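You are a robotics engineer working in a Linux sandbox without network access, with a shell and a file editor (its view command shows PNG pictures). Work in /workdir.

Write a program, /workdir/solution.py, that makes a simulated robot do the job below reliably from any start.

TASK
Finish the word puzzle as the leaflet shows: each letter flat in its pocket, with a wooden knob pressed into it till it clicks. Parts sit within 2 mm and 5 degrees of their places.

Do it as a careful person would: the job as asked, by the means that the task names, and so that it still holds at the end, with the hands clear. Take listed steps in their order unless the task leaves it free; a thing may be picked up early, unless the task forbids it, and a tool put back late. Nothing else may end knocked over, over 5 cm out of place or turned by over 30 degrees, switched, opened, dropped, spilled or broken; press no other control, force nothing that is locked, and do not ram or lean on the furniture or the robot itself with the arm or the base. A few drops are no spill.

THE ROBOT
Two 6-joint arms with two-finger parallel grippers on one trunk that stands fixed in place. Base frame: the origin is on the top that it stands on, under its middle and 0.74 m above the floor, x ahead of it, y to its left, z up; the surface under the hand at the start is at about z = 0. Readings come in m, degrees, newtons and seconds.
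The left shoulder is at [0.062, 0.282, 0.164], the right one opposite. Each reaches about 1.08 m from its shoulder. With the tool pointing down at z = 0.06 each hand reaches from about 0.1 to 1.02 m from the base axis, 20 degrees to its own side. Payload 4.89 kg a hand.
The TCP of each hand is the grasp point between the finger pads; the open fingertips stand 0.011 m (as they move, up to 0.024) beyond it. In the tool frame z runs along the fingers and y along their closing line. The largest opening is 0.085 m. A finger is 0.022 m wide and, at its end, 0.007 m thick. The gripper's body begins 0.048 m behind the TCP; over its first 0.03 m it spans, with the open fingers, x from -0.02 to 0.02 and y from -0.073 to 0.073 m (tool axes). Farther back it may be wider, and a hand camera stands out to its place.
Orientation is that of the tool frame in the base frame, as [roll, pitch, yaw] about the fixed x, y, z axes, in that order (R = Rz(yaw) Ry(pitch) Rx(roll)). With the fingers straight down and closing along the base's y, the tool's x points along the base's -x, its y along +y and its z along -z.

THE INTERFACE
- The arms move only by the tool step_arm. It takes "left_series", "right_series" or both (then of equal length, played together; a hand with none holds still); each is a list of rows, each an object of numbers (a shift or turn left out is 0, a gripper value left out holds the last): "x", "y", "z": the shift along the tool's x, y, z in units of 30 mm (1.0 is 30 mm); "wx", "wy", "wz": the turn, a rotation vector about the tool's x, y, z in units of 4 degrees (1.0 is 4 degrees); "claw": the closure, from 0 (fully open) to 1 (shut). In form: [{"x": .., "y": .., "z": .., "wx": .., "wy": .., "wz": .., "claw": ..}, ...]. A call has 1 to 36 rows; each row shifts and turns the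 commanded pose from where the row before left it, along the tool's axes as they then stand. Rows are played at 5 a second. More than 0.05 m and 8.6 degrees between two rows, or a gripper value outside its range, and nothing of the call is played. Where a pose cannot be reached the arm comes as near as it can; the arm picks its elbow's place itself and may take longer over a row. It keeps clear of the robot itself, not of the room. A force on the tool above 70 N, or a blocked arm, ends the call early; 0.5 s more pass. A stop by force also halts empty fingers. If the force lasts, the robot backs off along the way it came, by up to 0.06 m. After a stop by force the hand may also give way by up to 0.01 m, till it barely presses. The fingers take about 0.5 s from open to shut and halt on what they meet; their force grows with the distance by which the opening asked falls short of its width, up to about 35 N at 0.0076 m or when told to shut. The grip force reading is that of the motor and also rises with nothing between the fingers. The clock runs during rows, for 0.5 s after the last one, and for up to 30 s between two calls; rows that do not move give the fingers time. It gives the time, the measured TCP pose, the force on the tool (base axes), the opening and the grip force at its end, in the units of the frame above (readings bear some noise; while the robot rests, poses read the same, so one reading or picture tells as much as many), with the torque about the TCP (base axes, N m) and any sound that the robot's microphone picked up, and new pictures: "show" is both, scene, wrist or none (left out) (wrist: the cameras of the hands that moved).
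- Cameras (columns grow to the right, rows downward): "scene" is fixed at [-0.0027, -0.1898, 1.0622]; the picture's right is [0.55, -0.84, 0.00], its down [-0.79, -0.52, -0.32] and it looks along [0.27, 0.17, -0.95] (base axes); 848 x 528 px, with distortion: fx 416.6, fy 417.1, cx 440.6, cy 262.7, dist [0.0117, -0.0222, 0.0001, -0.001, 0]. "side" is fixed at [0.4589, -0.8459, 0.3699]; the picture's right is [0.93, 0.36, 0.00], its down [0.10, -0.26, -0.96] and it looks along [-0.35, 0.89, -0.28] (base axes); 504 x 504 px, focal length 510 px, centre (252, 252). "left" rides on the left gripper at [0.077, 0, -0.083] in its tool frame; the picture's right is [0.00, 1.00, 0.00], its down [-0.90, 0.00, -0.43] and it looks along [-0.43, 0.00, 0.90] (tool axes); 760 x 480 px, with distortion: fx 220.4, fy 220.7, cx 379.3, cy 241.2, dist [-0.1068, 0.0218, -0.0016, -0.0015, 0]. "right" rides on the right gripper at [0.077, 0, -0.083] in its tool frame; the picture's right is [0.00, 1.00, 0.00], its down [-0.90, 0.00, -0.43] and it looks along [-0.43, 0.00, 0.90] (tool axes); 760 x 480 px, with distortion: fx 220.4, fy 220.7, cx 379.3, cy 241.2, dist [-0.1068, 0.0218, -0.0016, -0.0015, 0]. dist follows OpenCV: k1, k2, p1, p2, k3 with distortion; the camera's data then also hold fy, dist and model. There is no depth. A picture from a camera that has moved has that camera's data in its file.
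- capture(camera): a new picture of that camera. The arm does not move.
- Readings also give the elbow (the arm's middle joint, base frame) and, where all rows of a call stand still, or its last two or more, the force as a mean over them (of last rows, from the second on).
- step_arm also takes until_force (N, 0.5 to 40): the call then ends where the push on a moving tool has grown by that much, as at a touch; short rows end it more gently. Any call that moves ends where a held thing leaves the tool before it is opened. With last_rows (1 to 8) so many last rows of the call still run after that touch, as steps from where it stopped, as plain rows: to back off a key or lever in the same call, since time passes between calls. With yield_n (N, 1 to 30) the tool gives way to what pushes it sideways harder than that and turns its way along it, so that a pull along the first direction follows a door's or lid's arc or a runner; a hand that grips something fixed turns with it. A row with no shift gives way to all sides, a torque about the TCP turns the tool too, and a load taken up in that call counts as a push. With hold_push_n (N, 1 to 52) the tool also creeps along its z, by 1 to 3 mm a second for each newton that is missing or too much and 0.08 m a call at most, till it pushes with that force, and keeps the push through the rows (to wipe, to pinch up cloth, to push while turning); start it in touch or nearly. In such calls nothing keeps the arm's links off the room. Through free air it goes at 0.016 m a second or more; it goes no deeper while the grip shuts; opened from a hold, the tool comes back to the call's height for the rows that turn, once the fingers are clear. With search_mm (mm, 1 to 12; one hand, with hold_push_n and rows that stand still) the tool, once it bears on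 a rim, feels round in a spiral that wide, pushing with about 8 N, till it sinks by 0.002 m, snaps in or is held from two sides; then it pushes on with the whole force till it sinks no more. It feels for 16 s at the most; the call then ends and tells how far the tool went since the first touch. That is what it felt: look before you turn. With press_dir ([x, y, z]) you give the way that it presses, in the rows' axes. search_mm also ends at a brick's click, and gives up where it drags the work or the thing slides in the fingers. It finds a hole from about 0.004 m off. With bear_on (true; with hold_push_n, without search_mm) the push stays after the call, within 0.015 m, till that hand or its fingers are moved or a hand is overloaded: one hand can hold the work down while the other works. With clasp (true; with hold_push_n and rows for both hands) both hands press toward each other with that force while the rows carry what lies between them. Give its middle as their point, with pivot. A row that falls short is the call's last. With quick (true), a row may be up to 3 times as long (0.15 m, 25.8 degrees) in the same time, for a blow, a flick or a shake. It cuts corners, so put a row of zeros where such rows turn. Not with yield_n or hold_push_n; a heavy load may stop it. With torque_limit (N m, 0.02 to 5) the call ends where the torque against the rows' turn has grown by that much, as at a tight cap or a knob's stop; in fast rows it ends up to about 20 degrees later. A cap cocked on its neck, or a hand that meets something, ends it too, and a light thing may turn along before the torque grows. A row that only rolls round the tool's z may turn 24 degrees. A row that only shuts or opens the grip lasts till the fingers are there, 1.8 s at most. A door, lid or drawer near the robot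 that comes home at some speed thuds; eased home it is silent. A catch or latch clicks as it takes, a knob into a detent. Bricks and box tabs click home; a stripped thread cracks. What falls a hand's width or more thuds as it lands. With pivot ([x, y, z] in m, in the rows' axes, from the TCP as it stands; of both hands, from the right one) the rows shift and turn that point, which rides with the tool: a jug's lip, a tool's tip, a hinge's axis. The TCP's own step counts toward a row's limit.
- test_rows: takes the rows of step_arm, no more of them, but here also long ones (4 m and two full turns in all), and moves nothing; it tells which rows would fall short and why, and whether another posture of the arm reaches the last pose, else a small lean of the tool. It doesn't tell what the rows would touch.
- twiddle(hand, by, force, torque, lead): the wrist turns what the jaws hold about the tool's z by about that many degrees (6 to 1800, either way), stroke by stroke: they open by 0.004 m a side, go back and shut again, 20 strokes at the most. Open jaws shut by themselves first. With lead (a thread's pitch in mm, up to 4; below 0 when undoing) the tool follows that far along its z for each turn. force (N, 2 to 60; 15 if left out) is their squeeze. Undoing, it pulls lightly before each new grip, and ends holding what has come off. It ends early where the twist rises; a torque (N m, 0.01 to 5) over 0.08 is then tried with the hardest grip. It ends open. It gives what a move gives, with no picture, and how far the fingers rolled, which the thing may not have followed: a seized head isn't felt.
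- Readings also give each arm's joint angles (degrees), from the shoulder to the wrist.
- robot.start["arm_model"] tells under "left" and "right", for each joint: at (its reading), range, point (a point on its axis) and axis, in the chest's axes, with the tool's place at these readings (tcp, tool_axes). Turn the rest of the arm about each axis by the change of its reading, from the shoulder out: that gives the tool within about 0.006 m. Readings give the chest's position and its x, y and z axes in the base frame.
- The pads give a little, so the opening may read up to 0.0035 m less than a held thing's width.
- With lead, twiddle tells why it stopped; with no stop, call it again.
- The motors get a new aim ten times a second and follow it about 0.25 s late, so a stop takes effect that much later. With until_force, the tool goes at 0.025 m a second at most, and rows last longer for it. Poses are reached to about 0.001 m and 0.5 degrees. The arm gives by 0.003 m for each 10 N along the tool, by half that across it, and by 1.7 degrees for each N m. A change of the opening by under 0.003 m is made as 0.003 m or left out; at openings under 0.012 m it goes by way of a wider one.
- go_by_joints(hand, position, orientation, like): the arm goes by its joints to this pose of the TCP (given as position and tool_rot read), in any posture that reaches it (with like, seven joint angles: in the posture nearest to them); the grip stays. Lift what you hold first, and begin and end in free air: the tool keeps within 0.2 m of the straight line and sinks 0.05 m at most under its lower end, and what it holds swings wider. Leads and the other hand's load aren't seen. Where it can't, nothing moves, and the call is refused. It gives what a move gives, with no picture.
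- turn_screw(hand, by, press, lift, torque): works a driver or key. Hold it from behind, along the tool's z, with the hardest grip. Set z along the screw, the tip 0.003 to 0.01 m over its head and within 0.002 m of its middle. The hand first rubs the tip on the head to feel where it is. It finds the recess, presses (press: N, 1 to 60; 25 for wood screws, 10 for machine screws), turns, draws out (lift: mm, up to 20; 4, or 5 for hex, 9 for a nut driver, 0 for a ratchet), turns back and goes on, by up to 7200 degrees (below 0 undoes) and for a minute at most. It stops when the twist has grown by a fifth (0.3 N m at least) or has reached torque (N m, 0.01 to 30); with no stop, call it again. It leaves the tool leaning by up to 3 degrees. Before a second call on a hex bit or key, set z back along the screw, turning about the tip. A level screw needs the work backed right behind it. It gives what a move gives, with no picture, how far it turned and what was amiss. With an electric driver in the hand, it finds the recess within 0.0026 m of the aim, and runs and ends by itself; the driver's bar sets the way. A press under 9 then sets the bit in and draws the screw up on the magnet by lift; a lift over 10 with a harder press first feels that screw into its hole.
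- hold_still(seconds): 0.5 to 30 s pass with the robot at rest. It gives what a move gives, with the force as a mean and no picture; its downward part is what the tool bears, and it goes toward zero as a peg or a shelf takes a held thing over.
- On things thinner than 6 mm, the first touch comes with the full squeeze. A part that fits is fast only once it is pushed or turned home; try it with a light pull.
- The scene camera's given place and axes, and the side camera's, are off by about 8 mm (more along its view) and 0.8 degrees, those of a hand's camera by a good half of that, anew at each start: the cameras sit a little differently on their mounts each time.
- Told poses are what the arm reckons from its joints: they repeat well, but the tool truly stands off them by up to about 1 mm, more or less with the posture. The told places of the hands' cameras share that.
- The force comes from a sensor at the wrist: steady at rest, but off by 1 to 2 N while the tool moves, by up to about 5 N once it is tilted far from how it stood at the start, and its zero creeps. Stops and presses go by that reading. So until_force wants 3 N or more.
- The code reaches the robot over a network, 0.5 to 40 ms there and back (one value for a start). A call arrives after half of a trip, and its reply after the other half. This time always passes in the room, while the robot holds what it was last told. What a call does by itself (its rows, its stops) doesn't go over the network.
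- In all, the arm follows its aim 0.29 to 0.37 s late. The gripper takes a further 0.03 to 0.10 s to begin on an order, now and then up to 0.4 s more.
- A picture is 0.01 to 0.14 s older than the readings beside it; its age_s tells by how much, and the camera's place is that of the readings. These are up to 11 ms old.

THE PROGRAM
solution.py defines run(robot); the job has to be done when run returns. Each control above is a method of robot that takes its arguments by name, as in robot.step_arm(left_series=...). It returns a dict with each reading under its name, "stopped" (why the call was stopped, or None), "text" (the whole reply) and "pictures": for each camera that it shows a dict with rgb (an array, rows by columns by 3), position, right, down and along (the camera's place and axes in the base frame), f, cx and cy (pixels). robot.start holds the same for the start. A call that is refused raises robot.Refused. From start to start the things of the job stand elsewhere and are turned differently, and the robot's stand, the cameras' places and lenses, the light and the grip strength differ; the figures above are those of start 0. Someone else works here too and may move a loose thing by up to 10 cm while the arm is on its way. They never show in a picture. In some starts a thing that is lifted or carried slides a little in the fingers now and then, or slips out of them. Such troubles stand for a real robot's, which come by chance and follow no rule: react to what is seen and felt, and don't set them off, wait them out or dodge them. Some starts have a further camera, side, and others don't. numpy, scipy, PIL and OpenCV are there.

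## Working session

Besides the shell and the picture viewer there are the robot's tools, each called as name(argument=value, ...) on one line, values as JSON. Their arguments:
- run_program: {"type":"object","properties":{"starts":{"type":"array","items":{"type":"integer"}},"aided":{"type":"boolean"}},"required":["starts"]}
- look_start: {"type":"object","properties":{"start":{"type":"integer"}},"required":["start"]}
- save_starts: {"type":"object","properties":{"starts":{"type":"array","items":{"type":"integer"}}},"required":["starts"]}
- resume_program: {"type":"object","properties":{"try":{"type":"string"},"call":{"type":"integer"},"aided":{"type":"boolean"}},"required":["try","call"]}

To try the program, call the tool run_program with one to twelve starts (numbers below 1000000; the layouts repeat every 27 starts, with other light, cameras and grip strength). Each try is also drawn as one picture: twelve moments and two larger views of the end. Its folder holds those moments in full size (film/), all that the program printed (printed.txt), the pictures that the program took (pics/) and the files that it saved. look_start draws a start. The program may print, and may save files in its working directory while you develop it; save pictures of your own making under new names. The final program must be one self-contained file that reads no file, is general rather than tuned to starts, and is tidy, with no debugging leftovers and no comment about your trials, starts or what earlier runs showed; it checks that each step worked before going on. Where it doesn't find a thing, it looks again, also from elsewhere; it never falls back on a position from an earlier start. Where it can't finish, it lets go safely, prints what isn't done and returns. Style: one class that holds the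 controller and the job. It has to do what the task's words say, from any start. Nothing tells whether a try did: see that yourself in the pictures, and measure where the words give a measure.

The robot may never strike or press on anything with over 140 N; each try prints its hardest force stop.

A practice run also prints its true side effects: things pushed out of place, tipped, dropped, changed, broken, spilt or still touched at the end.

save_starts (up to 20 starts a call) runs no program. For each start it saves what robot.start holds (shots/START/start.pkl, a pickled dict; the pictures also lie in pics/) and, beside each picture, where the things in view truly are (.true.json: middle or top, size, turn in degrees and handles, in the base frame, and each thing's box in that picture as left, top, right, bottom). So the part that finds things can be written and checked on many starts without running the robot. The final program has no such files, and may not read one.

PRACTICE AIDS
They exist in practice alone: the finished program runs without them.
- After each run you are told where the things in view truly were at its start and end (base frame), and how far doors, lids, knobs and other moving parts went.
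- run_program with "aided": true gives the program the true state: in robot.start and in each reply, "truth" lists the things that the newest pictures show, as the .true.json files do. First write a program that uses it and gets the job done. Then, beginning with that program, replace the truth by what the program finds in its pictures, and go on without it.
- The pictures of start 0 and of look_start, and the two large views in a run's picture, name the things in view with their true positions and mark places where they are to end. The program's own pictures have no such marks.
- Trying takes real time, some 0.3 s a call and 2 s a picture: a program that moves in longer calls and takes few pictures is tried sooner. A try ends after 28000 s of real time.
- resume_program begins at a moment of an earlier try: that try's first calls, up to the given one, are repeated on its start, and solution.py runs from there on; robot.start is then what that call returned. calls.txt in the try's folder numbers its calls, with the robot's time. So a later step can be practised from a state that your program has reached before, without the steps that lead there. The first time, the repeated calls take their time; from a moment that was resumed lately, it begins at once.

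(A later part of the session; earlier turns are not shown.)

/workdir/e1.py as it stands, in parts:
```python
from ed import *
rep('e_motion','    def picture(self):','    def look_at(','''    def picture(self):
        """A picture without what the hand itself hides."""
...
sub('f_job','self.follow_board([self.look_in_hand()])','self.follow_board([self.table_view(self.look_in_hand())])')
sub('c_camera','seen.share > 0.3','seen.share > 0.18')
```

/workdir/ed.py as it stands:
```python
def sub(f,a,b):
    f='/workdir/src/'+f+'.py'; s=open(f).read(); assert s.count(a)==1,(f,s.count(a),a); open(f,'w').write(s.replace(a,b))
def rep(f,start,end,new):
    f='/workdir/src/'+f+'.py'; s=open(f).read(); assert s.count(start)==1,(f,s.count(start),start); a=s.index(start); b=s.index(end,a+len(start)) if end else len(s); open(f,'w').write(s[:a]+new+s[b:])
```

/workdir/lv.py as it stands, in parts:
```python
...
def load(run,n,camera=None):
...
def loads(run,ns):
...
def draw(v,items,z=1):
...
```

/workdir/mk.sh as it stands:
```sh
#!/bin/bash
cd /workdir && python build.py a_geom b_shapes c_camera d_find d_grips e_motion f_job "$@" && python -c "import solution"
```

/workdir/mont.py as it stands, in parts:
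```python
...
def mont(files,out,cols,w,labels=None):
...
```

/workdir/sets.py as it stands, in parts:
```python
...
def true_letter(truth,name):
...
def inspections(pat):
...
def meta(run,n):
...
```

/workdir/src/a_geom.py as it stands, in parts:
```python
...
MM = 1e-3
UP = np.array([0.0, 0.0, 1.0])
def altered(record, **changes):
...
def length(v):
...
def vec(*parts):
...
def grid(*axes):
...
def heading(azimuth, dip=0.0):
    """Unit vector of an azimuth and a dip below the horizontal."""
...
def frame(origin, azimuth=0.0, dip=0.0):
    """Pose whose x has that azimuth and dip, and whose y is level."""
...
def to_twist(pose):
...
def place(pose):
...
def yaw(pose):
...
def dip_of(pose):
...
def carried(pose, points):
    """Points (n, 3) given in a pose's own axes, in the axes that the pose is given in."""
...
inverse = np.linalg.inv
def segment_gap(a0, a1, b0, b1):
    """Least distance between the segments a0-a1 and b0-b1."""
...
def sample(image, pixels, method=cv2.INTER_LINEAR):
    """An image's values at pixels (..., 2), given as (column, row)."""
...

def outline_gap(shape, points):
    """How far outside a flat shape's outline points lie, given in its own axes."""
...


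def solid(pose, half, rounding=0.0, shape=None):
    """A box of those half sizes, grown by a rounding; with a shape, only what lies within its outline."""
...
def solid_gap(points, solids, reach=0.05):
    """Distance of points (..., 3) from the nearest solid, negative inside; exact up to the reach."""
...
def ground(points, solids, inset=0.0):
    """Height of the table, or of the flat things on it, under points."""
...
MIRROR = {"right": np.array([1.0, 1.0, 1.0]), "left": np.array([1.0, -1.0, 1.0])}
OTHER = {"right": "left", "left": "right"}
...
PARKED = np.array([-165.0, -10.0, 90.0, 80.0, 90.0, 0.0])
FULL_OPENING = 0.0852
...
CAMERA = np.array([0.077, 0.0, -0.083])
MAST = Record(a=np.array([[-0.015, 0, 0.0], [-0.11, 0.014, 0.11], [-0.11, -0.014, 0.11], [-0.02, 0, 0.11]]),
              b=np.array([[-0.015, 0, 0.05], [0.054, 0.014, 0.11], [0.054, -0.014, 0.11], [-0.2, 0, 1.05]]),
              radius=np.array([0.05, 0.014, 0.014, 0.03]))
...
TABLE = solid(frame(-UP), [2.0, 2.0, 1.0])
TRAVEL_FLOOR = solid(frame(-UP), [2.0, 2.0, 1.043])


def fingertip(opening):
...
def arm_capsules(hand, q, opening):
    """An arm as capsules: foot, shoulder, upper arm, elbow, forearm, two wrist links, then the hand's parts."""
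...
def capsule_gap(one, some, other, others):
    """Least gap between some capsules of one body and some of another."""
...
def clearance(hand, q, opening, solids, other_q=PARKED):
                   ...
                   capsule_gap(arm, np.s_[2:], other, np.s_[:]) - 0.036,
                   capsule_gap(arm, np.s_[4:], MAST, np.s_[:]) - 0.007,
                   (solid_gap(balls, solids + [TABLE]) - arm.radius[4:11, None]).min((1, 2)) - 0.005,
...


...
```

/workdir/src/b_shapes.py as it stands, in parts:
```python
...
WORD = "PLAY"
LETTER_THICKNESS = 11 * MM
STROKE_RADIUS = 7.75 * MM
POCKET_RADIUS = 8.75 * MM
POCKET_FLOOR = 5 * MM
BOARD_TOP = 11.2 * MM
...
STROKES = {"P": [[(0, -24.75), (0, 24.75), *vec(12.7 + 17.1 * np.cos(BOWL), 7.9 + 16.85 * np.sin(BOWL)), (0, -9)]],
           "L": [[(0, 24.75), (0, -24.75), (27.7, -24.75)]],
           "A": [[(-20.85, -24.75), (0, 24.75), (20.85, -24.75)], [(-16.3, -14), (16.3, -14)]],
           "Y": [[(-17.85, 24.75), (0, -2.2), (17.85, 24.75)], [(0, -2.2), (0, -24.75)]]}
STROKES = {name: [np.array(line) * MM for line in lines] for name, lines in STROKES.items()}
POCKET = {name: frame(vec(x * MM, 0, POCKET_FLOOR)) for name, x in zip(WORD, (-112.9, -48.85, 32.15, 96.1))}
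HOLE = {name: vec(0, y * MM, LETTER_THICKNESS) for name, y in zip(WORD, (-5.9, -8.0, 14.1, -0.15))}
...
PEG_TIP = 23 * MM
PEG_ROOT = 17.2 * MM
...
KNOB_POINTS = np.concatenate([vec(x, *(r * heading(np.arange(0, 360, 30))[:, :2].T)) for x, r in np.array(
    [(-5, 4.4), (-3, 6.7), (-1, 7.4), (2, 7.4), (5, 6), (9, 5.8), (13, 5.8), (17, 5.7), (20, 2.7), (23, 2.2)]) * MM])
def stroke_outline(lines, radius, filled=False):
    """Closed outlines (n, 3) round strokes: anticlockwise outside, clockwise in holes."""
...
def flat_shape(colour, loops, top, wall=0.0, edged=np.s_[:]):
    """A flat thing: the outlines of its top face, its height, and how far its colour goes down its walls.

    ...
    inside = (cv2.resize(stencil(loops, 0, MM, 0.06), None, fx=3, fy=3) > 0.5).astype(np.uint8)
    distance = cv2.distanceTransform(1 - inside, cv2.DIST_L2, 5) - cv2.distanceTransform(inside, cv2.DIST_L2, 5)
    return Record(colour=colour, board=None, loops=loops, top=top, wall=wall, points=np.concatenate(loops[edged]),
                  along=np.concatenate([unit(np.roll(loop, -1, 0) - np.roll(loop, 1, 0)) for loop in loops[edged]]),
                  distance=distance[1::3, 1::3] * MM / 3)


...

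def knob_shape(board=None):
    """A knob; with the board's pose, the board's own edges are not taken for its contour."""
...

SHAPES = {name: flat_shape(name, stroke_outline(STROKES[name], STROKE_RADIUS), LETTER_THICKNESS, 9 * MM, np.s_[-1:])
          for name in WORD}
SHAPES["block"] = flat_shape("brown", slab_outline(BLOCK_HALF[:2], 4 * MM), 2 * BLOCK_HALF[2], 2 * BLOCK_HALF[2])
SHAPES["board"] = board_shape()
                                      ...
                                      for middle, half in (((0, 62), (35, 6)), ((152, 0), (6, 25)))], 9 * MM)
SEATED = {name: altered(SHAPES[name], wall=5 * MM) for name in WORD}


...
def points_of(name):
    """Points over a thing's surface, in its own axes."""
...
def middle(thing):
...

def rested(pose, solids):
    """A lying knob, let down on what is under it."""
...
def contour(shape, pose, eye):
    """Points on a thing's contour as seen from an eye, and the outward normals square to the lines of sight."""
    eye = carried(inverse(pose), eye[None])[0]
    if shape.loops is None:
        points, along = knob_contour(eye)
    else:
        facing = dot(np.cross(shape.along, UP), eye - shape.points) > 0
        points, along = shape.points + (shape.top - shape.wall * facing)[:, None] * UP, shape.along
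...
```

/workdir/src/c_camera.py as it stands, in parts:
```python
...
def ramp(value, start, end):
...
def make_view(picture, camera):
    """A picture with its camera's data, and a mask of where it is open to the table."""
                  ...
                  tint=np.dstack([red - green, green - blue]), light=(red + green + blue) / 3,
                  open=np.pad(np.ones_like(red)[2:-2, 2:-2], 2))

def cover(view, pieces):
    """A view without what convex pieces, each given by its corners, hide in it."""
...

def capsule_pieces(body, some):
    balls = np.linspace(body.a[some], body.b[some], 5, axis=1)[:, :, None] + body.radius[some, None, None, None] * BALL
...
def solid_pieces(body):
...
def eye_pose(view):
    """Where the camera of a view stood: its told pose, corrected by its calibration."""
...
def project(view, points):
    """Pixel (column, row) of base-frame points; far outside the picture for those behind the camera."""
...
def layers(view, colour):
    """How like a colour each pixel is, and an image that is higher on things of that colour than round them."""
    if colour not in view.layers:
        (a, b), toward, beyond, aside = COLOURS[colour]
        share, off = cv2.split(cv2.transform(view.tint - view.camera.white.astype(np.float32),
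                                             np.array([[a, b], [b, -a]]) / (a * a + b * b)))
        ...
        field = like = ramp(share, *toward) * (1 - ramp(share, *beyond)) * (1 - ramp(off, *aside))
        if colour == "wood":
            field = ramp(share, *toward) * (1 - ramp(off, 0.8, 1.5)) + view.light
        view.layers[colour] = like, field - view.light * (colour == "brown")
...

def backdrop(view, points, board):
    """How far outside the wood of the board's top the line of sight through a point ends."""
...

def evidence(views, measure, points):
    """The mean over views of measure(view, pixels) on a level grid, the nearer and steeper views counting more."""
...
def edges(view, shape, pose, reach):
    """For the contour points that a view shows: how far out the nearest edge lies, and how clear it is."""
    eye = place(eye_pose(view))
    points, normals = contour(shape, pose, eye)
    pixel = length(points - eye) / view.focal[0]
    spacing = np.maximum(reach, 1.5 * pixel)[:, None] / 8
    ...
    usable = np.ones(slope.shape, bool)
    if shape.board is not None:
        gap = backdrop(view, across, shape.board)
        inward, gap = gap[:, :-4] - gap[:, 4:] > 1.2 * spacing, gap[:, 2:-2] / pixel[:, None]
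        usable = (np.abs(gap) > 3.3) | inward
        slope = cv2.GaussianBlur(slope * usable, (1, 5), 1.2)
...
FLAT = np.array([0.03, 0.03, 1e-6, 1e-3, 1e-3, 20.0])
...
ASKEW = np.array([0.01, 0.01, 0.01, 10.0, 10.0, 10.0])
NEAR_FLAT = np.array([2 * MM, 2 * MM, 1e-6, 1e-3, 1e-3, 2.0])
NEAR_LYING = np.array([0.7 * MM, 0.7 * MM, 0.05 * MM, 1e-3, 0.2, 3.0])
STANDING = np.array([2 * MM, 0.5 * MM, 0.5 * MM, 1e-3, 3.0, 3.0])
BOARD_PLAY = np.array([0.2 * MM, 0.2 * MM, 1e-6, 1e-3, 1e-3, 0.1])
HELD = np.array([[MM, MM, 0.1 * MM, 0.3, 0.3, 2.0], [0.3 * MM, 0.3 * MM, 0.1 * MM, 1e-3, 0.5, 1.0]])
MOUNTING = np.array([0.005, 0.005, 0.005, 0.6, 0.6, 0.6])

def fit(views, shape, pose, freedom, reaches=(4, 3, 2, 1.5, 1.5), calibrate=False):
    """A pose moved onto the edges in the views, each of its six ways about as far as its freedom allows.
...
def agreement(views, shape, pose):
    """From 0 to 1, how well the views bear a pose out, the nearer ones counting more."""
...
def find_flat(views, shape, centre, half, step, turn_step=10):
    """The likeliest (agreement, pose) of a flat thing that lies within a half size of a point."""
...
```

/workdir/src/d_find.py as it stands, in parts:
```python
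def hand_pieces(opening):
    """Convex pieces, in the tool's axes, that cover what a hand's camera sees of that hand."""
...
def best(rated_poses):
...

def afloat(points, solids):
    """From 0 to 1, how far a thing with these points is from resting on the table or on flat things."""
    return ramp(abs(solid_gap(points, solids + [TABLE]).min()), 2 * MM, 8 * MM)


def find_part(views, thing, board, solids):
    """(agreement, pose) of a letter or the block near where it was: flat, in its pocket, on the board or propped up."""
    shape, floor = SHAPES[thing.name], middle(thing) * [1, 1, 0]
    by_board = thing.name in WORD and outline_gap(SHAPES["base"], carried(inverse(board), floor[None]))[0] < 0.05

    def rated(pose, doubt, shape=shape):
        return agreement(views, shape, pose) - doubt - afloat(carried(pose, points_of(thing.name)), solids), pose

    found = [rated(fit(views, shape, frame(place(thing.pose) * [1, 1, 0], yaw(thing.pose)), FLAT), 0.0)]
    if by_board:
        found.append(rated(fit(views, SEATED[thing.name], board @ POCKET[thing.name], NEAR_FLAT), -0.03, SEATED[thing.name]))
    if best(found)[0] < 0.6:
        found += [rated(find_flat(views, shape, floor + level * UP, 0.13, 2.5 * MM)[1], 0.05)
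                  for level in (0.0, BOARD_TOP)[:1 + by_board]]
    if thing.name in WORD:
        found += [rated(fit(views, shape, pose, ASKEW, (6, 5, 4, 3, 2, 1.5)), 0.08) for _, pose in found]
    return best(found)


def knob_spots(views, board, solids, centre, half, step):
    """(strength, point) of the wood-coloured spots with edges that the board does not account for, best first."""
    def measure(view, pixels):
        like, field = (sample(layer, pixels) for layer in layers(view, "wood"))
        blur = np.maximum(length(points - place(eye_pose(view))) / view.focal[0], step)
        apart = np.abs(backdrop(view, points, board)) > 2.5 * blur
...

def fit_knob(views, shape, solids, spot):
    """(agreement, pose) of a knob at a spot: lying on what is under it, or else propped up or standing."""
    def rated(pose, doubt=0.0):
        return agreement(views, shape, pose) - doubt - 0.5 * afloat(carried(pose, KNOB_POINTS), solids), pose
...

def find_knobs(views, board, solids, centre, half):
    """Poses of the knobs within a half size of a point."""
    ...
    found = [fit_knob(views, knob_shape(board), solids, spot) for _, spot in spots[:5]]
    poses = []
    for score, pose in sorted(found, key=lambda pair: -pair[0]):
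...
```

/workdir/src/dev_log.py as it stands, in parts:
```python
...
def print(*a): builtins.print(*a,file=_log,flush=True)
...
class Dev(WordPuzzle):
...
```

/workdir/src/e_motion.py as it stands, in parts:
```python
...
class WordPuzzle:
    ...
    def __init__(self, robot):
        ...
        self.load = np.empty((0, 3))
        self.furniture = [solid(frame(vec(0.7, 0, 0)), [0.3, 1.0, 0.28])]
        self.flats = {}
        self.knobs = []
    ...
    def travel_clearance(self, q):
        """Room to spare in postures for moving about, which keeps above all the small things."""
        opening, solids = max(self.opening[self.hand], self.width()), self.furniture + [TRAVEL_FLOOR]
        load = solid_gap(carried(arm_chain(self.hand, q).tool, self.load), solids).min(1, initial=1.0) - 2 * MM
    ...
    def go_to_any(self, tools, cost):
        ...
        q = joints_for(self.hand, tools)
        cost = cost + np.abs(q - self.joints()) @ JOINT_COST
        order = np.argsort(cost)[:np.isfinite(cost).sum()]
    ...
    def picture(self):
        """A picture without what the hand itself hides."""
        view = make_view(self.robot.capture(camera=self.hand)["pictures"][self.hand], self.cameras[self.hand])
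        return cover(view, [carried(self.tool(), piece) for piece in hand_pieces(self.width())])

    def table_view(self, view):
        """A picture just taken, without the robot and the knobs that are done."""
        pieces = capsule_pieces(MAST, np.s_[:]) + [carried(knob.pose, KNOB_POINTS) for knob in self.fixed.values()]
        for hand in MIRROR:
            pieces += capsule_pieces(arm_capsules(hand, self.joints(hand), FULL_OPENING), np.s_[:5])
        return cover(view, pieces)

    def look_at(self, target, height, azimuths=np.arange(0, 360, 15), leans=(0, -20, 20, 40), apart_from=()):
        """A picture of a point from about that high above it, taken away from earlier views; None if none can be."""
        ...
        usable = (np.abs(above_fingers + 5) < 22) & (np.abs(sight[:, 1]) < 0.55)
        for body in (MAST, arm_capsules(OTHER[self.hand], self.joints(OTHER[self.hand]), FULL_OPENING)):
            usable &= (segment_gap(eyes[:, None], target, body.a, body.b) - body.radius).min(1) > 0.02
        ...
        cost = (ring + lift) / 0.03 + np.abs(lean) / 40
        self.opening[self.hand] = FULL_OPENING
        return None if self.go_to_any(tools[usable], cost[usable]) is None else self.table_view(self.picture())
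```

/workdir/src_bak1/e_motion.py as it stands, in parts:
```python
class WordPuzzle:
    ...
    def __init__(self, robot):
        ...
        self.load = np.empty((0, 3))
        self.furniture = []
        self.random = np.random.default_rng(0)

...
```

```bash
cd /workdir && cat ds.py | head -40; cat > u6.py <<'E'
exec(open('u5.py').read().split('R={n')[0])
for run,c,ns in inspections('01[45]*'):
    if not ns: continue
    d=meta(run,ns[-1]); b=d['camera'].board
    for n in WORD:
        tp,t=true_letter(d['truth'],n)
        if t and t['centre'][2]<.007 and t['tilt']<1 and length((t['centre']-c)[:2])<.03:
            V=loads(run,ns); h=frame(place(tp)*[1,1,0],yaw(tp)); M=frame(points_of(n).mean(0)*[1,1,0])
            p=fit(V,TOP[n],h,ASKEW,(3,2,1.5,1.5)); q=fit(V,TOP[n],h,FLAT,(3,2,1.5,1.5)); o=fit(V,SHAPES[n],h,ASKEW,(3,2,1.5,1.5)); o2=fit(V,SHAPES[n],h,FLAT,(3,2,1.5,1.5))
            print(run[4:],ns[0],n,'%.2f %.2f'%(agreement(V,TOP[n],q),agreement(V,SHAPES[n],o2)),(to_twist(inverse(h@M)@p@M)*[1e3,1e3,1e3,1,1,1])[2:5],'old',(to_twist(inverse(h@M)@o@M)*[1e3,1e3,1e3,1,1,1])[2:5],'diff',(place(q)-place(o2))[:2]*1e3)
E
python u6.py -0.9 -0.3 | sed 's/  */ /g'
```

```text
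import pickle,glob,numpy as np,cv2
RUNS=sorted(r.split('/')[-1] for r in glob.glob('/workdir/runs/01[12]_*'))
def raw(run): return [pickle.load(open(f,'rb')) for f in sorted(glob.glob(f'/workdir/runs/{run}/v_*.pkl'))]
def truth(D):
    th=[]
    for d in D[::-1]:
        for t in d['truth']:
            if not any(k['name']==t['name'] and (t['name']!='wooden knob' and 'supply' not in t['name'] or np.linalg.norm(np.array(k['centre'])-t['centre'])<.015) for k in th): th.append(t)
    return th
start2 11 P 0.94 0.95 [-0.84 1.18 1.36] old [-1.02 1.43 1.32] diff [-0.23 -0.2 ]
start2 30 L 0.95 0.90 [-0.8 -0.6 -0.79] old [-0.64 -0.09 -2.48] diff [-0.24 -0.04]
start2 54 A 0.95 0.94 [ 0.31 -0.37 -0.89] old [ 0.45 0.08 -0.6 ] diff [-0.11 -0.05]
start2 69 A 0.95 0.93 [ 0.69 -0.59 -0.32] old [ 0.88 -0.28 -0.31] diff [-0.26 0.04]
start3 11 P 0.95 0.95 [0.08 2.23 1.98] old [-0.04 1.74 1.26] diff [-0.14 0.1 ]
start0 15 P 0.90 0.94 [-0.73 -0.39 0.14] old [-0.37 1.48 1.71] diff [-0.08 -0.14]
start0 35 L 0.94 0.91 [-0.7 -1.23 2.19] old [-0.76 -0.51 -0.98] diff [-0.16 -0.13]
start0 61 L 0.91 0.91 [-1.14 1.06 0.29] old [-0.89 0.55 -0.53] diff [-0.17 0.02]
start1 11 P 0.95 0.94 [-0.59 -0.97 0.18] old [-0.72 -0.89 0.64] diff [-0. 0.06]
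start1 34 L 0.94 0.93 [-0.99 -1.31 3.79] old [-0.89 -0.66 2.49] diff [-0.32 -0.05]
start1 64 A 0.90 0.94 [-0.11 -0.1 0.75] old [ 0.15 -0.58 -0.63] diff [-0.15 0.05]
start1 71 A 0.94 0.94 [ 0.17 -0.76 1.9 ] old [ 0.14 -0.8 -1.35] diff [-0.06 0.06]
start1 75 A 0.95 0.94 [-0.41 -0.94 0.18] old [-0.28 -1.13 -1.34] diff [-0.11 -0.01]
start1 101 Y 0.94 0.93 [-0.86 0.33 -0.41] old [-0.35 -0.54 -1.24] diff [-0. -0.02]
start11 11 P 0.94 0.94 [-0.3 -0.32 0.78] old [-0.6 -0.73 -0.24] diff [-0.01 -0. ]
start11 26 L 0.82 0.76 [-0.86 -1.62 2.53] old [-0.6 -2.88 1.74] diff [-0.15 -0.36]
start11 30 L 0.88 0.84 [-1.2 -1.89 2.13] old [-1.13 -1.14 -0.61] diff [-0.06 -0.08]
start2 11 P 0.91 0.90 [-0.98 1.52 0.88] old [-0.95 2.25 2.4 ] diff [-0.11 0.02]
start2 34 L 0.95 0.88 [-0.4 -0.75 -0.73] old [-0.44 -0.74 -0.5 ] diff [-0.1 0.03]
start2 53 A 0.95 0.94 [-0.06 -0.73 0.35] old [ 0.07 -0.64 0.17] diff [-0.04 0.07]
start2 69 Y 0.94 0.93 [-0.43 0.55 -1.69] old [-0.02 0.78 -0.31] diff [0.01 0.09]
start2 74 Y 0.95 0.94 [-0.29 0.74 -0.68] old [ 0.12 -0.01 0.44] diff [ 0.05 -0. ]
start2 79 Y 0.95 0.94 [-0.55 0.36 -0.54] old [-0.09 -0.17 0.16] diff [ 0.07 -0.02]
start2 84 Y 0.95 0.94 [-0.34 -0.51 -1.22] old [ 0.27 -1.44 -0.92] diff [-0.11 0.1 ]
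start2 88 Y 0.90 0.93 [-0.64 0.16 -0.79] old [0.03 0.91 2.86] diff [-0.09 0.11]
start2 126 Y 0.94 0.95 [-0.83 -0.4 0.36] old [-0.6 0.11 0.24] diff [-0.08 0.08]
start26 11 P 0.94 0.92 [-0.59 0.48 -1.48] old [-0.71 0. -1.02] diff [-0.11 0.13]
start26 27 L 0.90 0.90 [-1.89 -0.91 -0.47] old [-1.56 1.68 -3.77] diff [-0.62 -0.19]
start26 32 L 0.92 0.93 [-1.93 -1.53 0.2 ] old [-1.54 0.01 -2.51] diff [-0.34 -0.33]
start3 11 P 0.95 0.95 [0. 2.24 1.67] old [-0.13 1.68 0.85] diff [-0.14 0.1 ]
```

```bash
cd /workdir && cat > u7.py <<'E'
from sets import *
ims=[]
for run,n in [('015_start0',35),('015_start0',36),('015_start11',30),('015_start1',71),('015_start1',83),('015_start1',84)]:
    v=load(run,n); im=draw(v,[]); v=cover(v,[piece for body in v.d['furniture'] for piece in solid_pieces(body)])
    for c in cv2.findContours((v.open>.5).astype(np.uint8),cv2.RETR_LIST,1)[0]: cv2.polylines(im,[c],True,(0,255,0))
    for p in ([75,365,7],[571,388,7]): cv2.circle(im,tuple(project(v,np.array(p)*MM).astype(int)),12,(255,0,255))
    ims.append(im)
mont(ims,'v/a.png',2,700)
E
python u7.py
```

```text
(no output)
```

View /workdir/v/a.png

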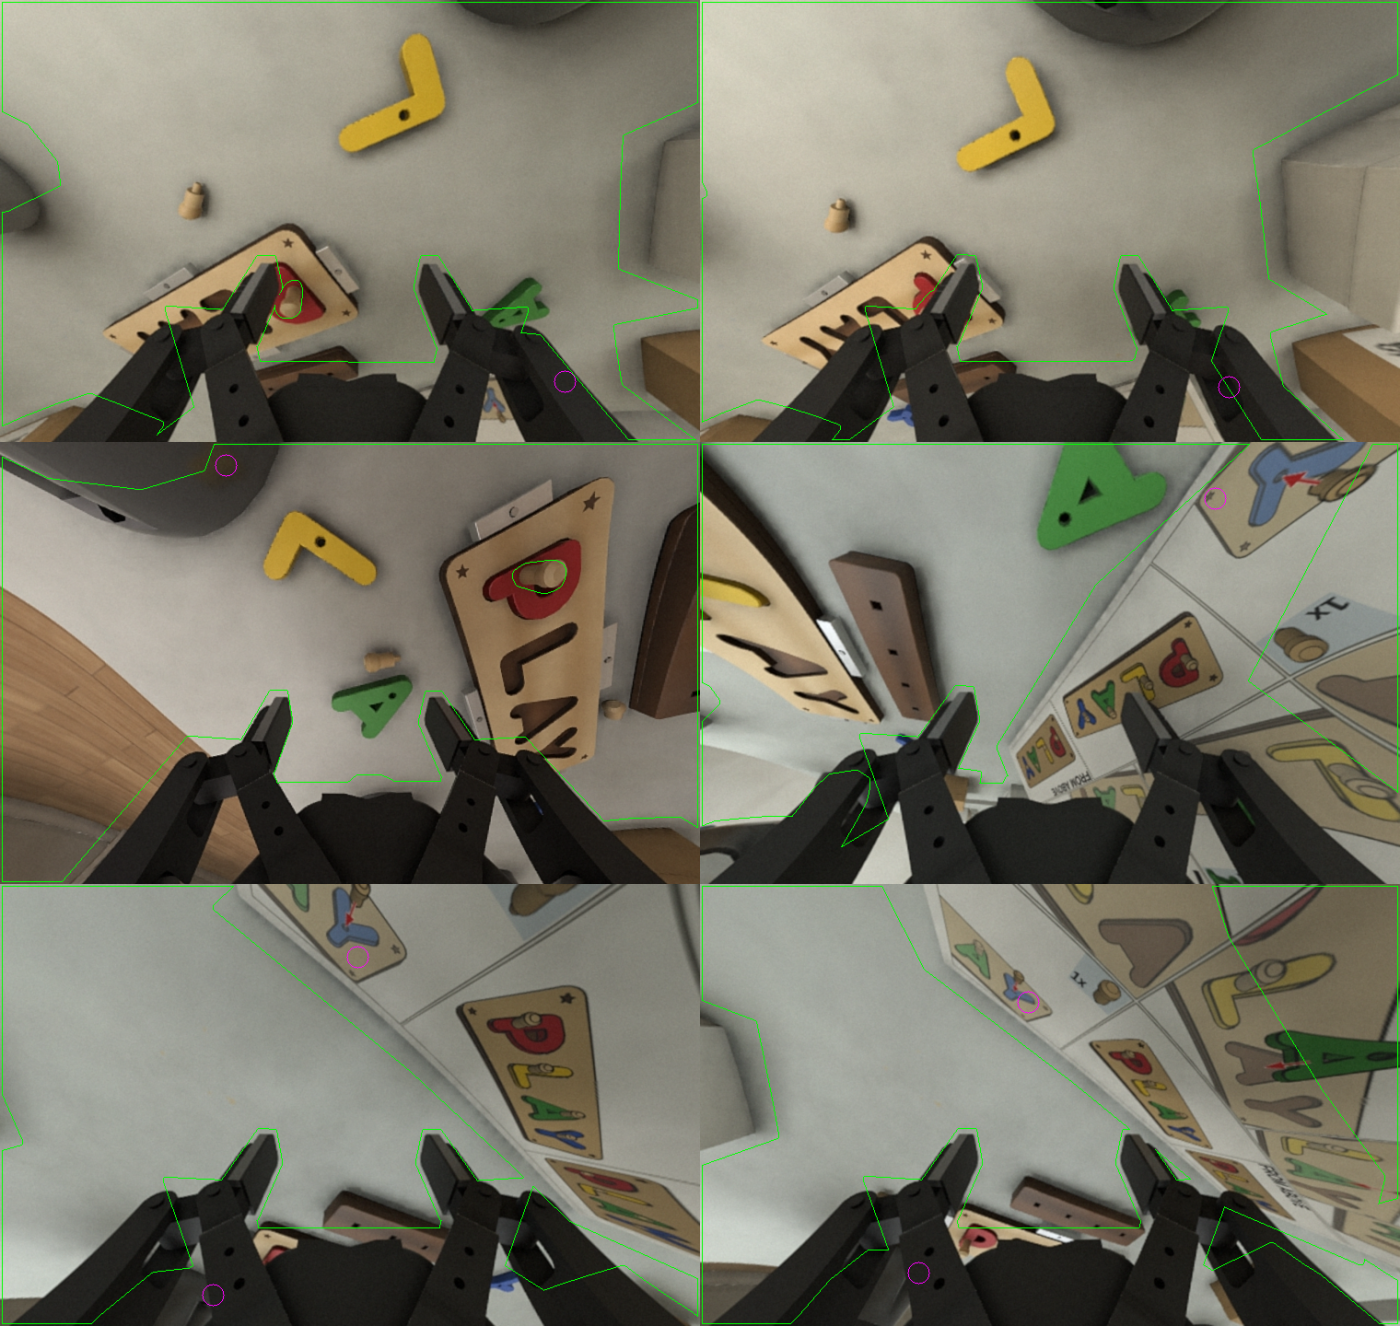

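```bash
cd /workdir && tail -qn1 runs/015_*/printed.txt; for r in runs/015_*; do echo $r $(wc -l < $r/calls.txt) $(stat -c %y $r/solution.py | cut -c12-19) $(stat -c %y $r/log.txt | cut -c12-19); done; cp -r src src_bak2; cat fake.py | head -60
```

```text
done P t 456.9 pics 69 cpu 42
done PLAY t 962.4 pics 144 cpu 82
done P t 274.1 pics 46 cpu 25
done PLA t 990.0 pics 166 cpu 90
done P t 846.2 pics 124 cpu 49
done  t 714.2 pics 105 cpu 43
runs/015_start0 296 10:08:35 10:23:52
runs/015_start1 596 10:08:36 10:39:41
runs/015_start11 175 10:08:37 10:17:19
runs/015_start2 642 10:08:59 10:40:57
runs/015_start26 525 10:08:37 10:35:17
runs/015_start3 448 10:08:57 10:30:16
# kinematic stand-in for the robot, to catch plain errors offline
import pickle,sys,time,numpy as np,os
from gaps import things
class Fake:
    class Refused(Exception): pass
    def __init__(s,n,M):
        s.M=M; s.start=pickle.load(open(f'/workdir/shots/{n}/start.pkl','rb')); s.start['truth']=things(n); s.st=dict(s.start); s.t=0
    def step_arm(s,**k):
        M=s.M
        for h in('left','right'):
            rows=k.get(h+'_series')
            if not rows: continue
            assert len(rows)<=36
            R=M.Rotation.from_euler('xyz',s.st[h+'_tool_rot'],degrees=True).as_matrix(); T=M.from_axes(np.array(s.st[h+'_position']),R[:,0],R[:,2])
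            for r in rows:
                tw=np.array([r.get(a,0) for a in('x','y','z','wx','wy','wz')])*[.03,.03,.03,4,4,4]
                assert np.linalg.norm(tw[:3])<=.05 and np.linalg.norm(tw[3:])<=8.6
                T=T@M.from_twist(tw); s.t+=.2
                if 'claw' in r: s.st[h+'_opening']=.0852*(1-r['claw'])
            s.st[h+'_position']=list(T[:3,3]); s.st[h+'_tool_rot']=list(M.Rotation.from_matrix(T[:3,:3]).as_euler('xyz',degrees=True))
            lo,hi=M.JOINT_LOW.copy(),M.JOINT_HIGH.copy(); M.JOINT_LOW-=3; M.JOINT_HIGH+=3
            s.st[h+'_joint angles']=list(np.insert(M.joints_for(h,T),2,0)); M.JOINT_LOW[:]=lo; M.JOINT_HIGH[:]=hi
        s.t+=.5; s.st['time_s']=round(s.t,1); s.st['stopped']=None
        return dict(s.st)
    def capture(s,camera):
        M=s.M;h=camera
        R=M.Rotation.from_euler('xyz',s.st[h+'_tool_rot'],degrees=True).as_matrix()
        p=dict(s.start['pictures'][h],position=s.st[h+'_position']+R@M.CAMERA,right=R@[0,1,0],down=R@[-.9026,0,-.4305],along=R@[-.4305,0,.9026])
        return dict(pictures={h:p},truth=s.start['truth'])
if __name__=='__main__':
    import solution
    for n in sys.argv[1:]:
        f=Fake(int(n),solution); os.makedirs('/tmp/f',exist_ok=True); os.chdir('/tmp/f'); t=time.time(); solution.run(f); print('cpu',time.time()-t); os.chdir('/workdir')
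```

```bash
cd /workdir && cat > e2.py <<'E'
from ed import *
# ---- geometry: the stand includes the arms' feet
rep('a_geom','MAST = Record(','JOINT_COST','''# The camera mast's foot, plate and pole, and the arms' flared feet, as capsules: both ends and a radius.
STAND = np.array([[-0.015, 0, 0, -0.015, 0, 0.05, 0.05],
                  [-0.11, 0.014, 0.11, 0.054, 0.014, 0.11, 0.014], [-0.11, -0.014, 0.11, 0.054, -0.014, 0.11, 0.014],
                  [-0.02, 0, 0.11, -0.2, 0, 1.05, 0.03],
                  [0.06, 0.42, -0.02, 0.06, 0.42, 0.01, 0.083], [0.06, -0.42, -0.02, 0.06, -0.42, 0.01, 0.083]])
STAND = Record(a=STAND[:, :3], b=STAND[:, 3:6], radius=STAND[:, 6])
''')
sub('a_geom','capsule_gap(arm, np.s_[4:], MAST,','capsule_gap(arm, np.s_[4:], STAND,')
# ---- shapes
sub('b_shapes','Record(colour=colour, board=None, loops=loops,','Record(colour=colour, loops=loops,')
rep('b_shapes','def knob_shape(','SHAPES["block"]','''def letter_shape(name):
    hole = HOLE[name] * [1, 1, 0] + HOLE_RADIUS * heading(np.arange(360, 0, -30))
    return flat_shape(name, stroke_outline(STROKES[name], STROKE_RADIUS) + [hole], LETTER_THICKNESS)


SHAPES = {name: letter_shape(name) for name in WORD}
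SHAPES["knob"] = Record(colour="wood", loops=None)
''')
sub('b_shapes','SEATED = {name: altered(SHAPES[name], wall=5 * MM) for name in WORD}\n','')
sub('b_shapes','POCKET_RADIUS = 8.75 * MM\n','HOLE_RADIUS = 2.85 * MM\nPOCKET_RADIUS = 8.75 * MM\n')
sub('b_shapes','''def rested(pose, solids):''','''def hole_of(letter):
    return carried(letter.pose, HOLE[letter.name][None])[0]


def stands_in(knob, letter):
    peg = carried(knob.pose, vec([PEG_TIP], 0, 0))[0]
    return dip_of(knob.pose) > 55 and length((peg - hole_of(letter))[:2]) < 4 * MM


def rested(pose, solids):''')
# ---- camera
sub('c_camera','''                  open=np.pad(np.ones_like(red)[2:-2, 2:-2], 2))''','''                  open=np.pad(np.ones_like(red)[2:-2, 2:-2], 2), backdrop=np.full_like(red, 99))''')
sub('c_camera','''def capsule_pieces(''','''def with_backdrop(view, board, flats):
    """A view that knows by how many pixels each of its pixels lies outside the bare wood of the board."""
    def outlines(name, pose, level):
        return [np.int32(8 * project(view, carried(pose, loop + level * SHAPES[name].top * UP))) for loop in SHAPES[name].loops]

    wood = cv2.fillPoly(np.zeros(view.open.shape, np.uint8), outlines("board", board, 1.0), 1, shift=3)
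    for flat, level in itertools.product(flats, (0.5, 0.75, 1.0)):
        cv2.fillPoly(wood, outlines(flat.name, flat.pose, level), 0, shift=3)
    return altered(view, backdrop=np.clip(signed_distance(wood), -99, 99))


def capsule_pieces(''')
sub('a_geom','''def outline_gap(''','''def signed_distance(mask):
    """By how many pixels each pixel lies outside a mask."""
    return cv2.distanceTransform(1 - mask, cv2.DIST_L2, 5) - cv2.distanceTransform(mask, cv2.DIST_L2, 5)


def outline_gap(''')
sub('b_shapes','''    distance = cv2.distanceTransform(1 - inside, cv2.DIST_L2, 5) - cv2.distanceTransform(inside, cv2.DIST_L2, 5)
''','')
sub('b_shapes','distance=distance[1::3, 1::3]','distance=signed_distance(inside)[1::3, 1::3]')
sub('c_camera','''    """How like a colour each pixel is, and an image that is higher on things of that colour than round them."""''',
'''    """How like a colour each pixel is, and an image that is higher on things of that colour than round them.

    Of a letter only the bright top face counts, without its walls and its hole.
    """''')
sub('c_camera','''        if colour == "wood":
            field =''','''        if colour in WORD:
            brightest = cv2.dilate(view.light - 3 * (like < 0.8), np.ones((9, 9)))
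            field = like = like * ramp(view.light - brightest, -0.9, -0.3)
        if colour == "wood":
            field =''')
rep('c_camera','def backdrop(','def evidence(','')
rep('c_camera','    if shape.board is not None:','        usable = (np.abs(gap)','''    if shape.loops is None:
        gap = sample(view.backdrop, pixels)
        inward, gap = (gap[:, :-4] - gap[:, 4:]) * pixel[:, None] > 1.2 * spacing, gap[:, 2:-2]
''')
sub('c_camera','''    """For the contour points that a view shows: how far out the nearest edge lies, and how clear it is."""''',
'''    """For the contour points that a view shows: how far out the nearest edge lies, and how clear it is.

    The edges of the board's wood are not taken for a knob's, and against that wood a knob may be lighter or darker.
    """''')
rep('c_camera','STANDING =','BOARD_PLAY','STANDING = np.array([2 * MM, MM, MM, 1e-3, 2.0, 2.0])\n')
rep('c_camera','HELD =','MOUNTING','''HELD_LETTER = np.array([MM, MM, 0.1 * MM, 0.5, 0.5, 2.0])
HELD_KNOB = np.array([0.3 * MM, 0.3 * MM, 0.1 * MM, 1e-3, 0.5, 1.0])
''')
# ---- finding
rep('d_find','def afloat(','def knob_spots(','''def afloat(points, solids):
    """From 0 to 1, how far a thing with these points is from resting on the table or on flat things."""
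    sunk = (ground(points, solids, 2 * MM) - points[:, 2]).max()
    return ramp(max(solid_gap(points, solids + [TABLE]).min(), sunk), 2 * MM, 7 * MM)


def find_part(views, thing, board, solids):
    """(agreement, pose) of a letter or the block near where it was: flat, in its pocket, on the board or propped up."""
    shape, floor = SHAPES[thing.name], middle(thing) * [1, 1, 0]
    by_board = thing.name in WORD and outline_gap(SHAPES["base"], carried(inverse(board), floor[None]))[0] < 0.05

    def rated(pose, doubt=0.0):
        return agreement(views, shape, pose) - doubt - afloat(carried(pose, points_of(thing.name)), solids), pose

    found = [rated(fit(views, shape, frame(place(thing.pose) * [1, 1, 0], yaw(thing.pose)), FLAT))]
    if by_board:
        found.append(rated(fit(views, shape, board @ POCKET[thing.name], NEAR_FLAT)))
    if best(found)[0] < 0.7:
        found += [rated(find_flat(views, shape, floor + level * UP, 0.13, 2.5 * MM)[1], 0.03)
                  for level in (0.0, BOARD_TOP)[:1 + by_board]]
    if thing.name in WORD:
        found += [rated(fit(views, shape, pose, ASKEW, (6, 5, 4, 3, 2, 1.5)), 0.06) for _, pose in found]
    return best(found)


''')
sub('d_find','def knob_spots(views, board, solids,','def knob_spots(views, solids,')
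rep('d_find','        blur = np.maximum(','        edged =','''        blur = np.maximum(step * view.focal[0] / length(points - place(eye_pose(view))), 1)
        apart = np.abs(sample(view.backdrop, pixels)) > 2.5 * blur
''')
sub('d_find','''def fit_knob(views, shape, solids, spot):
    """(agreement, pose) of a knob at a spot: lying on what is under it, or else propped up or standing."""
''','''def fit_knob(views, solids, spot):
    """(agreement, pose) of a knob at a spot: lying on what is under it, or else propped up or standing."""
    shape = SHAPES["knob"]

''')
rep('d_find','def find_knobs(','    poses = []','''def fit_standing_knob(views, letter):
    """(agreement, pose) of a knob that stands in a letter's hole, straight or cocked."""
    leans = [(0, 0, PEG_ROOT), (0, 0, PEG_TIP - 2 * MM), *grid(np.arange(0, 360, 60), [10, 20], [PEG_TIP - 2 * MM])]
    guesses = [frame(hole_of(letter), azimuth, 90 - lean) @ frame(vec(-height, 0, 0)) for azimuth, lean, height in leans]
    poses = [fit(views, SHAPES["knob"], pose, STANDING, (3, 2, 1.5, 1.5)) for pose in guesses]
    return best([(agreement(views, SHAPES["knob"], pose), pose) for pose in poses])


def find_knobs(views, solids, centre, half):
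    """Poses of the knobs within a half size of a point."""
    found = [fit_knob(views, solids, spot) for _, spot in knob_spots(views, solids, centre, half, 1.2 * MM)[:5]]
''')
# ---- motion
sub('e_motion','''        """A picture without what the hand itself hides."""
        view = make_view(self.robot.capture(camera=self.hand)["pictures"][self.hand], self.cameras[self.hand])
''','''        """A picture without what the hand itself hides."""
        view = make_view(self.robot.capture(camera=self.hand)["pictures"][self.hand], self.camera)
''')
rep('e_motion','    def table_view(','    def look_at(','''    def table_view(self, view):
        """A picture just taken, without the robot, the furniture and the knobs that are done."""
        pieces = capsule_pieces(STAND, np.s_[:]) + [piece for body in self.furniture for piece in solid_pieces(body)]
        for hand in MIRROR:
            pieces += capsule_pieces(arm_capsules(hand, self.joints(hand), FULL_OPENING), np.s_[:5])
        return cover(view, pieces + [carried(knob.pose, 1.15 * KNOB_POINTS) for knob in self.fixed.values()])

''')
rep('e_motion','        for body in (MAST,','        self.opening[self.hand] = FULL','''        cost = (ring + lift) / 0.03 + np.abs(lean) / 40 + 3 * ramp(above_fingers, 0, 17)
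        for body in (STAND, arm_capsules(OTHER[self.hand], self.joints(OTHER[self.hand]), FULL_OPENING)):
            cost += 20 * ramp((segment_gap(eyes[:, None], target, body.a, body.b) - body.radius).min(1), 0.03, 0.0)
        for view in apart_from:
            usable &= length(eyes - place(view.told)) > 0.05
''')
sub('e_motion','''        self.furniture = [solid(frame(vec(0.7, 0, 0)), [0.3, 1.0, 0.28])]
''','''        self.furniture = []
''')
sub('e_motion','self.furniture + [TRAVEL_FLOOR]','(self.furniture or [UNSURVEYED]) + [TRAVEL_FLOOR]')
sub('a_geom','TRAVEL_FLOOR = solid(frame(-UP), [2.0, 2.0, 1.043])\n','TRAVEL_FLOOR = solid(frame(-UP), [2.0, 2.0, 1.043])\nUNSURVEYED = solid(frame(vec(0.7, 0, 0)), [0.3, 1.0, 0.28])\n')
E
python e2.py && cat > lv.py <<'E'
# view saved pictures of a dev run: lv.py RUN n [n..]
import sys,pickle,cv2,numpy as np
src=''.join(open(f'/workdir/src/{p}.py').read() for p in ('a_geom','b_shapes','c_camera','d_find','d_grips','e_motion','f_job'))
exec(compile(src,'src','exec'))
from mont import mont
np.set_printoptions(precision=2,suppress=True,linewidth=200)
def load(run,n,camera=None,hand_only=False):
    d=pickle.load(open(f'/workdir/runs/{run}/v_{n:03d}.pkl','rb'))
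    if d['pic']['rgb'].ndim<3: d['pic']['rgb']=cv2.imdecode(d['pic']['rgb'],1)
    v=make_view(d['pic'],camera or d['camera'])
    pieces=[carried(d['tool'],p) for p in hand_pieces(d['w'])]
    if not hand_only:
        pieces+=capsule_pieces(STAND,np.s_[:])+capsule_pieces(arm_capsules(d['hand'],d['q'],FULL_OPENING),np.s_[:5])+capsule_pieces(arm_capsules(OTHER[d['hand']],PARKED,FULL_OPENING),np.s_[:5])
        pieces+=[carried(k.pose,1.15*KNOB_POINTS) for k in d['fixed'].values()]+[p for b in d['furniture'] if b.half[1]<.9 for p in solid_pieces(b)]
    v=cover(v,pieces); v.d=d
    return v
def loads(run,ns):
    V=[load(run,ns[0])]; return V+[load(run,n,V[0].camera) for n in ns[1:]]
def draw(v,items,z=1):
    im=v.d['pic']['rgb'][...,::-1].copy()
    if z!=1: im=cv2.resize(im,None,fx=z,fy=z,interpolation=cv2.INTER_CUBIC)
    for sh,pose in items:
        for u in project(v,contour(SHAPES[sh] if isinstance(sh,str) else sh,pose,place(eye_pose(v)))[0]):
            cv2.circle(im,tuple(np.round((u+.5)*z-.5).astype(int)),0 if z<3 else 1,(255,0,255),-1)
    return im
def crop(v,im,p,r,z=1):
    u,w=((project(v,p)+.5)*z).astype(int); r*=z
    im=cv2.copyMakeBorder(im,r,r,r,r,0); u=np.clip(u,0,im.shape[1]-2*r); w=np.clip(w,0,im.shape[0]-2*r)
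    return im[w:w+2*r,u:u+2*r].copy()
if __name__=='__main__':
    run=sys.argv[1]; ns=[int(a) for a in sys.argv[2:] if ',' not in a]; at=[np.array(eval(a))*1e-3 for a in sys.argv[2:] if ',' in a]
    V=loads(run,ns)
    if at:
        r=int(at[0][3]*1e3) if len(at[0])>3 else 80
        mont([crop(v,draw(v,[],3),at[0][:3],r,3) for v in V],'v/a.png',min(len(V),4),350,ns)
    else: mont([draw(v,[]) for v in V],'v/a.png',min(len(V),2),640,ns)
E
python - <<'E'
import pickle
d=pickle.load(open('/workdir/runs/013_start13/v_012.pkl','rb')); print(d.keys(), d['pic']['rgb'].shape)
d=pickle.load(open('/workdir/runs/012_start13/v_012.pkl','rb')); print(d.keys(), d['tag'])
E
ls runs/013_start13 runs/012_start13 | tr '\n' ' '; head -c 600 runs/013_start13/log.txt
```

```text
runs/012_start13: calls.txt film film.png log.txt pics printed.txt solution.py v_000.pkl v_001.pkl v_002.pkl v_003.pkl v_004.pkl v_005.pkl v_006.pkl v_007.pkl v_008.pkl v_009.pkl v_010.pkl v_011.pkl v_012.pkl v_013.pkl v_014.pkl v_015.pkl v_016.pkl v_017.pkl v_018.pkl v_019.pkl v_020.pkl v_021.pkl v_022.pkl v_023.pkl  runs/013_start13: calls.txt film film.png log.txt pics printed.txt solution.py v_000.pkl v_001.pkl v_002.pkl v_003.pkl v_004.pkl v_005.pkl True
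[ 22.83805962 -22.69771622 110.84770663  77.06648207  85.37140864
  22.38873028] True
[49.69650039  6.96866155 86.35450285 85.49468884 80.87670868 49.07094301] True
[61.2020543  40.21357091 39.32839389 73.69563997 79.50218697 60.66450249] True
[ 62.61891125  40.94488442  33.44018361  89.25551949 116.35832913
  59.11819344] True
[ 48.99268885   8.23632867  79.40168684 108.38627921 112.16733831
  44.88493601] True
[ 24.36678544 -23.59016146 111.22642818 115.37711967 101.90492044
  21.4171655 ] TrueTraceback (most recent call last):
  File "<stdin>", line 2, in <module>
FileNotFoundError: [Errno 2] No such file or directory: '/workdir/runs/013_start13/v_012.pkl'
```

```bash
cd /workdir && cat pv.py | head -40; python - <<'E'
import pickle
d=pickle.load(open('/workdir/runs/012_start13/v_012.pkl','rb')); print(d.keys(), d['tag'])
print([pickle.load(open(f'/workdir/runs/012_start13/v_{i:03d}.pkl','rb'))['tag'] for i in range(24)])
c=pickle.load(open('/workdir/cal.pkl','rb')); k=list(c)[0]; print(k,c[k])
E
```

```text
# perception dev helpers
from ds import *
import importlib,time
from mont import mont
src=''.join(open(f'/workdir/src/{p}.py').read() for p in ('a_geom','b_shapes','c_camera','d_find') if __import__('os').path.exists(f'/workdir/src/{p}.py'))
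exec(compile(src,'src','exec'))
np.set_printoptions(precision=2,suppress=True,linewidth=200)
def covers_of(hand,q,w,tool):
    pieces=[]
    own=arm_capsules(hand,q,w); oth=arm_capsules(OTHER[hand],PARKED,FULL_OPENING)
    for body,some in ((MAST,np.s_[:]),(own,np.s_[:5]),(oth,np.s_[:5])):
        ends=np.linspace(body.a[some],body.b[some],5,axis=1)
        balls=ends[:,:,None]+body.radius[some,None,None,None]*BALL
        pieces+=list(np.concatenate([balls[:,:-1],balls[:,1:]],2).reshape(-1,52,3))
    return pieces+[carried(tool,p) for p in hand_pieces(w)]
def views_of(run):
    D=raw(run); cam=Record(correction=np.eye(4),white=None)
    V=[]
    for d in D:
        v=cover(make_view(d['pic'],cam),covers_of(d['hand'],d['q'],d['w'],d['tool'])); v.d=d; V.append(v)
    cam.white=table_tint(V[:3],plane(vec(.25,.1,0),(.25,.4),.005))
    return V,truth(D)
def draw(v,items,im=None,z=1):
    im=v.d['pic']['rgb'][...,::-1].copy() if im is None else im
    if z!=1: im=cv2.resize(im,None,fx=z,fy=z,interpolation=cv2.INTER_CUBIC)
    for sh,pose in items:
        for u in project(v,contour(sh,pose,place(eye_pose(v)))[0]):
            cv2.circle(im,tuple(np.round((u+.5)*z-.5).astype(int)),0 if z<3 else 1,(255,0,255),-1)
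    return im
def crop(v,im,p,r,z=1):
    u,w=((project(v,p)+.5)*z).astype(int); r*=z
    im=cv2.copyMakeBorder(im,r,r,r,r,0); u=np.clip(u,0,im.shape[1]-2*r); w=np.clip(w,0,im.shape[0]-2*r)
    return im[w:w+2*r,u:u+2*r].copy()
def world(run,V,B):
    import os
    f=f'/tmp/world_{run}.pkl'
    if not os.path.exists(f):
        P={n:find_flat(V[:8],SHAPES[n],vec(.23,.13,0),(.33,.52),3*MM,6)[1] for n in list(WORD)+['block']}
        pickle.dump(P,open(f,'wb'))
    P=pickle.load(open(f,'rb'))
dict_keys(['pic', 'tool', 'w', 'hand', 'tag', 'truth', 'q']) ('wooden knob', [0.148, 0.0, 0.006])
['survey', 'survey', 'survey', 'board', 'board', 'board', 'board', 'board', ('wooden knob', [0.263, -0.119, 0.006]), ('wooden knob', [0.263, -0.119, 0.006]), ('blue letter', [0.309, -0.058, 0.006]), ('blue letter', [0.309, -0.058, 0.006]), ('wooden knob', [0.148, 0.0, 0.006]), ('wooden knob', [0.148, 0.0, 0.006]), ('red letter', [0.421, 0.003, 0.006]), ('red letter', [0.421, 0.003, 0.006]), ('wooden knob', [0.193, 0.03, 0.018]), ('wooden knob', [0.193, 0.03, 0.018]), ('green letter', [0.426, 0.121, 0.006]), ('green letter', [0.426, 0.121, 0.006]), ('wooden knob', [0.378, 0.294, 0.007]), ('wooden knob', [0.378, 0.294, 0.007]), ('yellow letter', [0.081, 0.294, 0.006]), ('yellow letter', [0.081, 0.294, 0.006])]
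011_start0 (array([[ 9.99990722e-01,  3.06840017e-03, -3.02354343e-03,
         1.02003233e-03],
       [-3.05702694e-03,  9.99988262e-01,  3.75902436e-03,
        -2.74949051e-03],
       [ 3.03504213e-03, -3.74974643e-03,  9.99988364e-01,
        -6.25450625e-04],
       [ 0.00000000e+00,  0.00000000e+00,  0.00000000e+00,
         1.00000000e+00]]), array([[ 5.12629799e-04,  9.99999869e-01, -4.20164377e-06,
         2.16277718e-01],
       [-9.99999869e-01,  5.12629790e-04, -2.36180644e-06,
         5.93173642e-02],
       [-2.35965225e-06,  4.20285395e-06,  1.00000000e+00,
         1.19614766e-07],
       [ 0.00000000e+00,  0.00000000e+00,  0.00000000e+00,
         1.00000000e+00]]))
```

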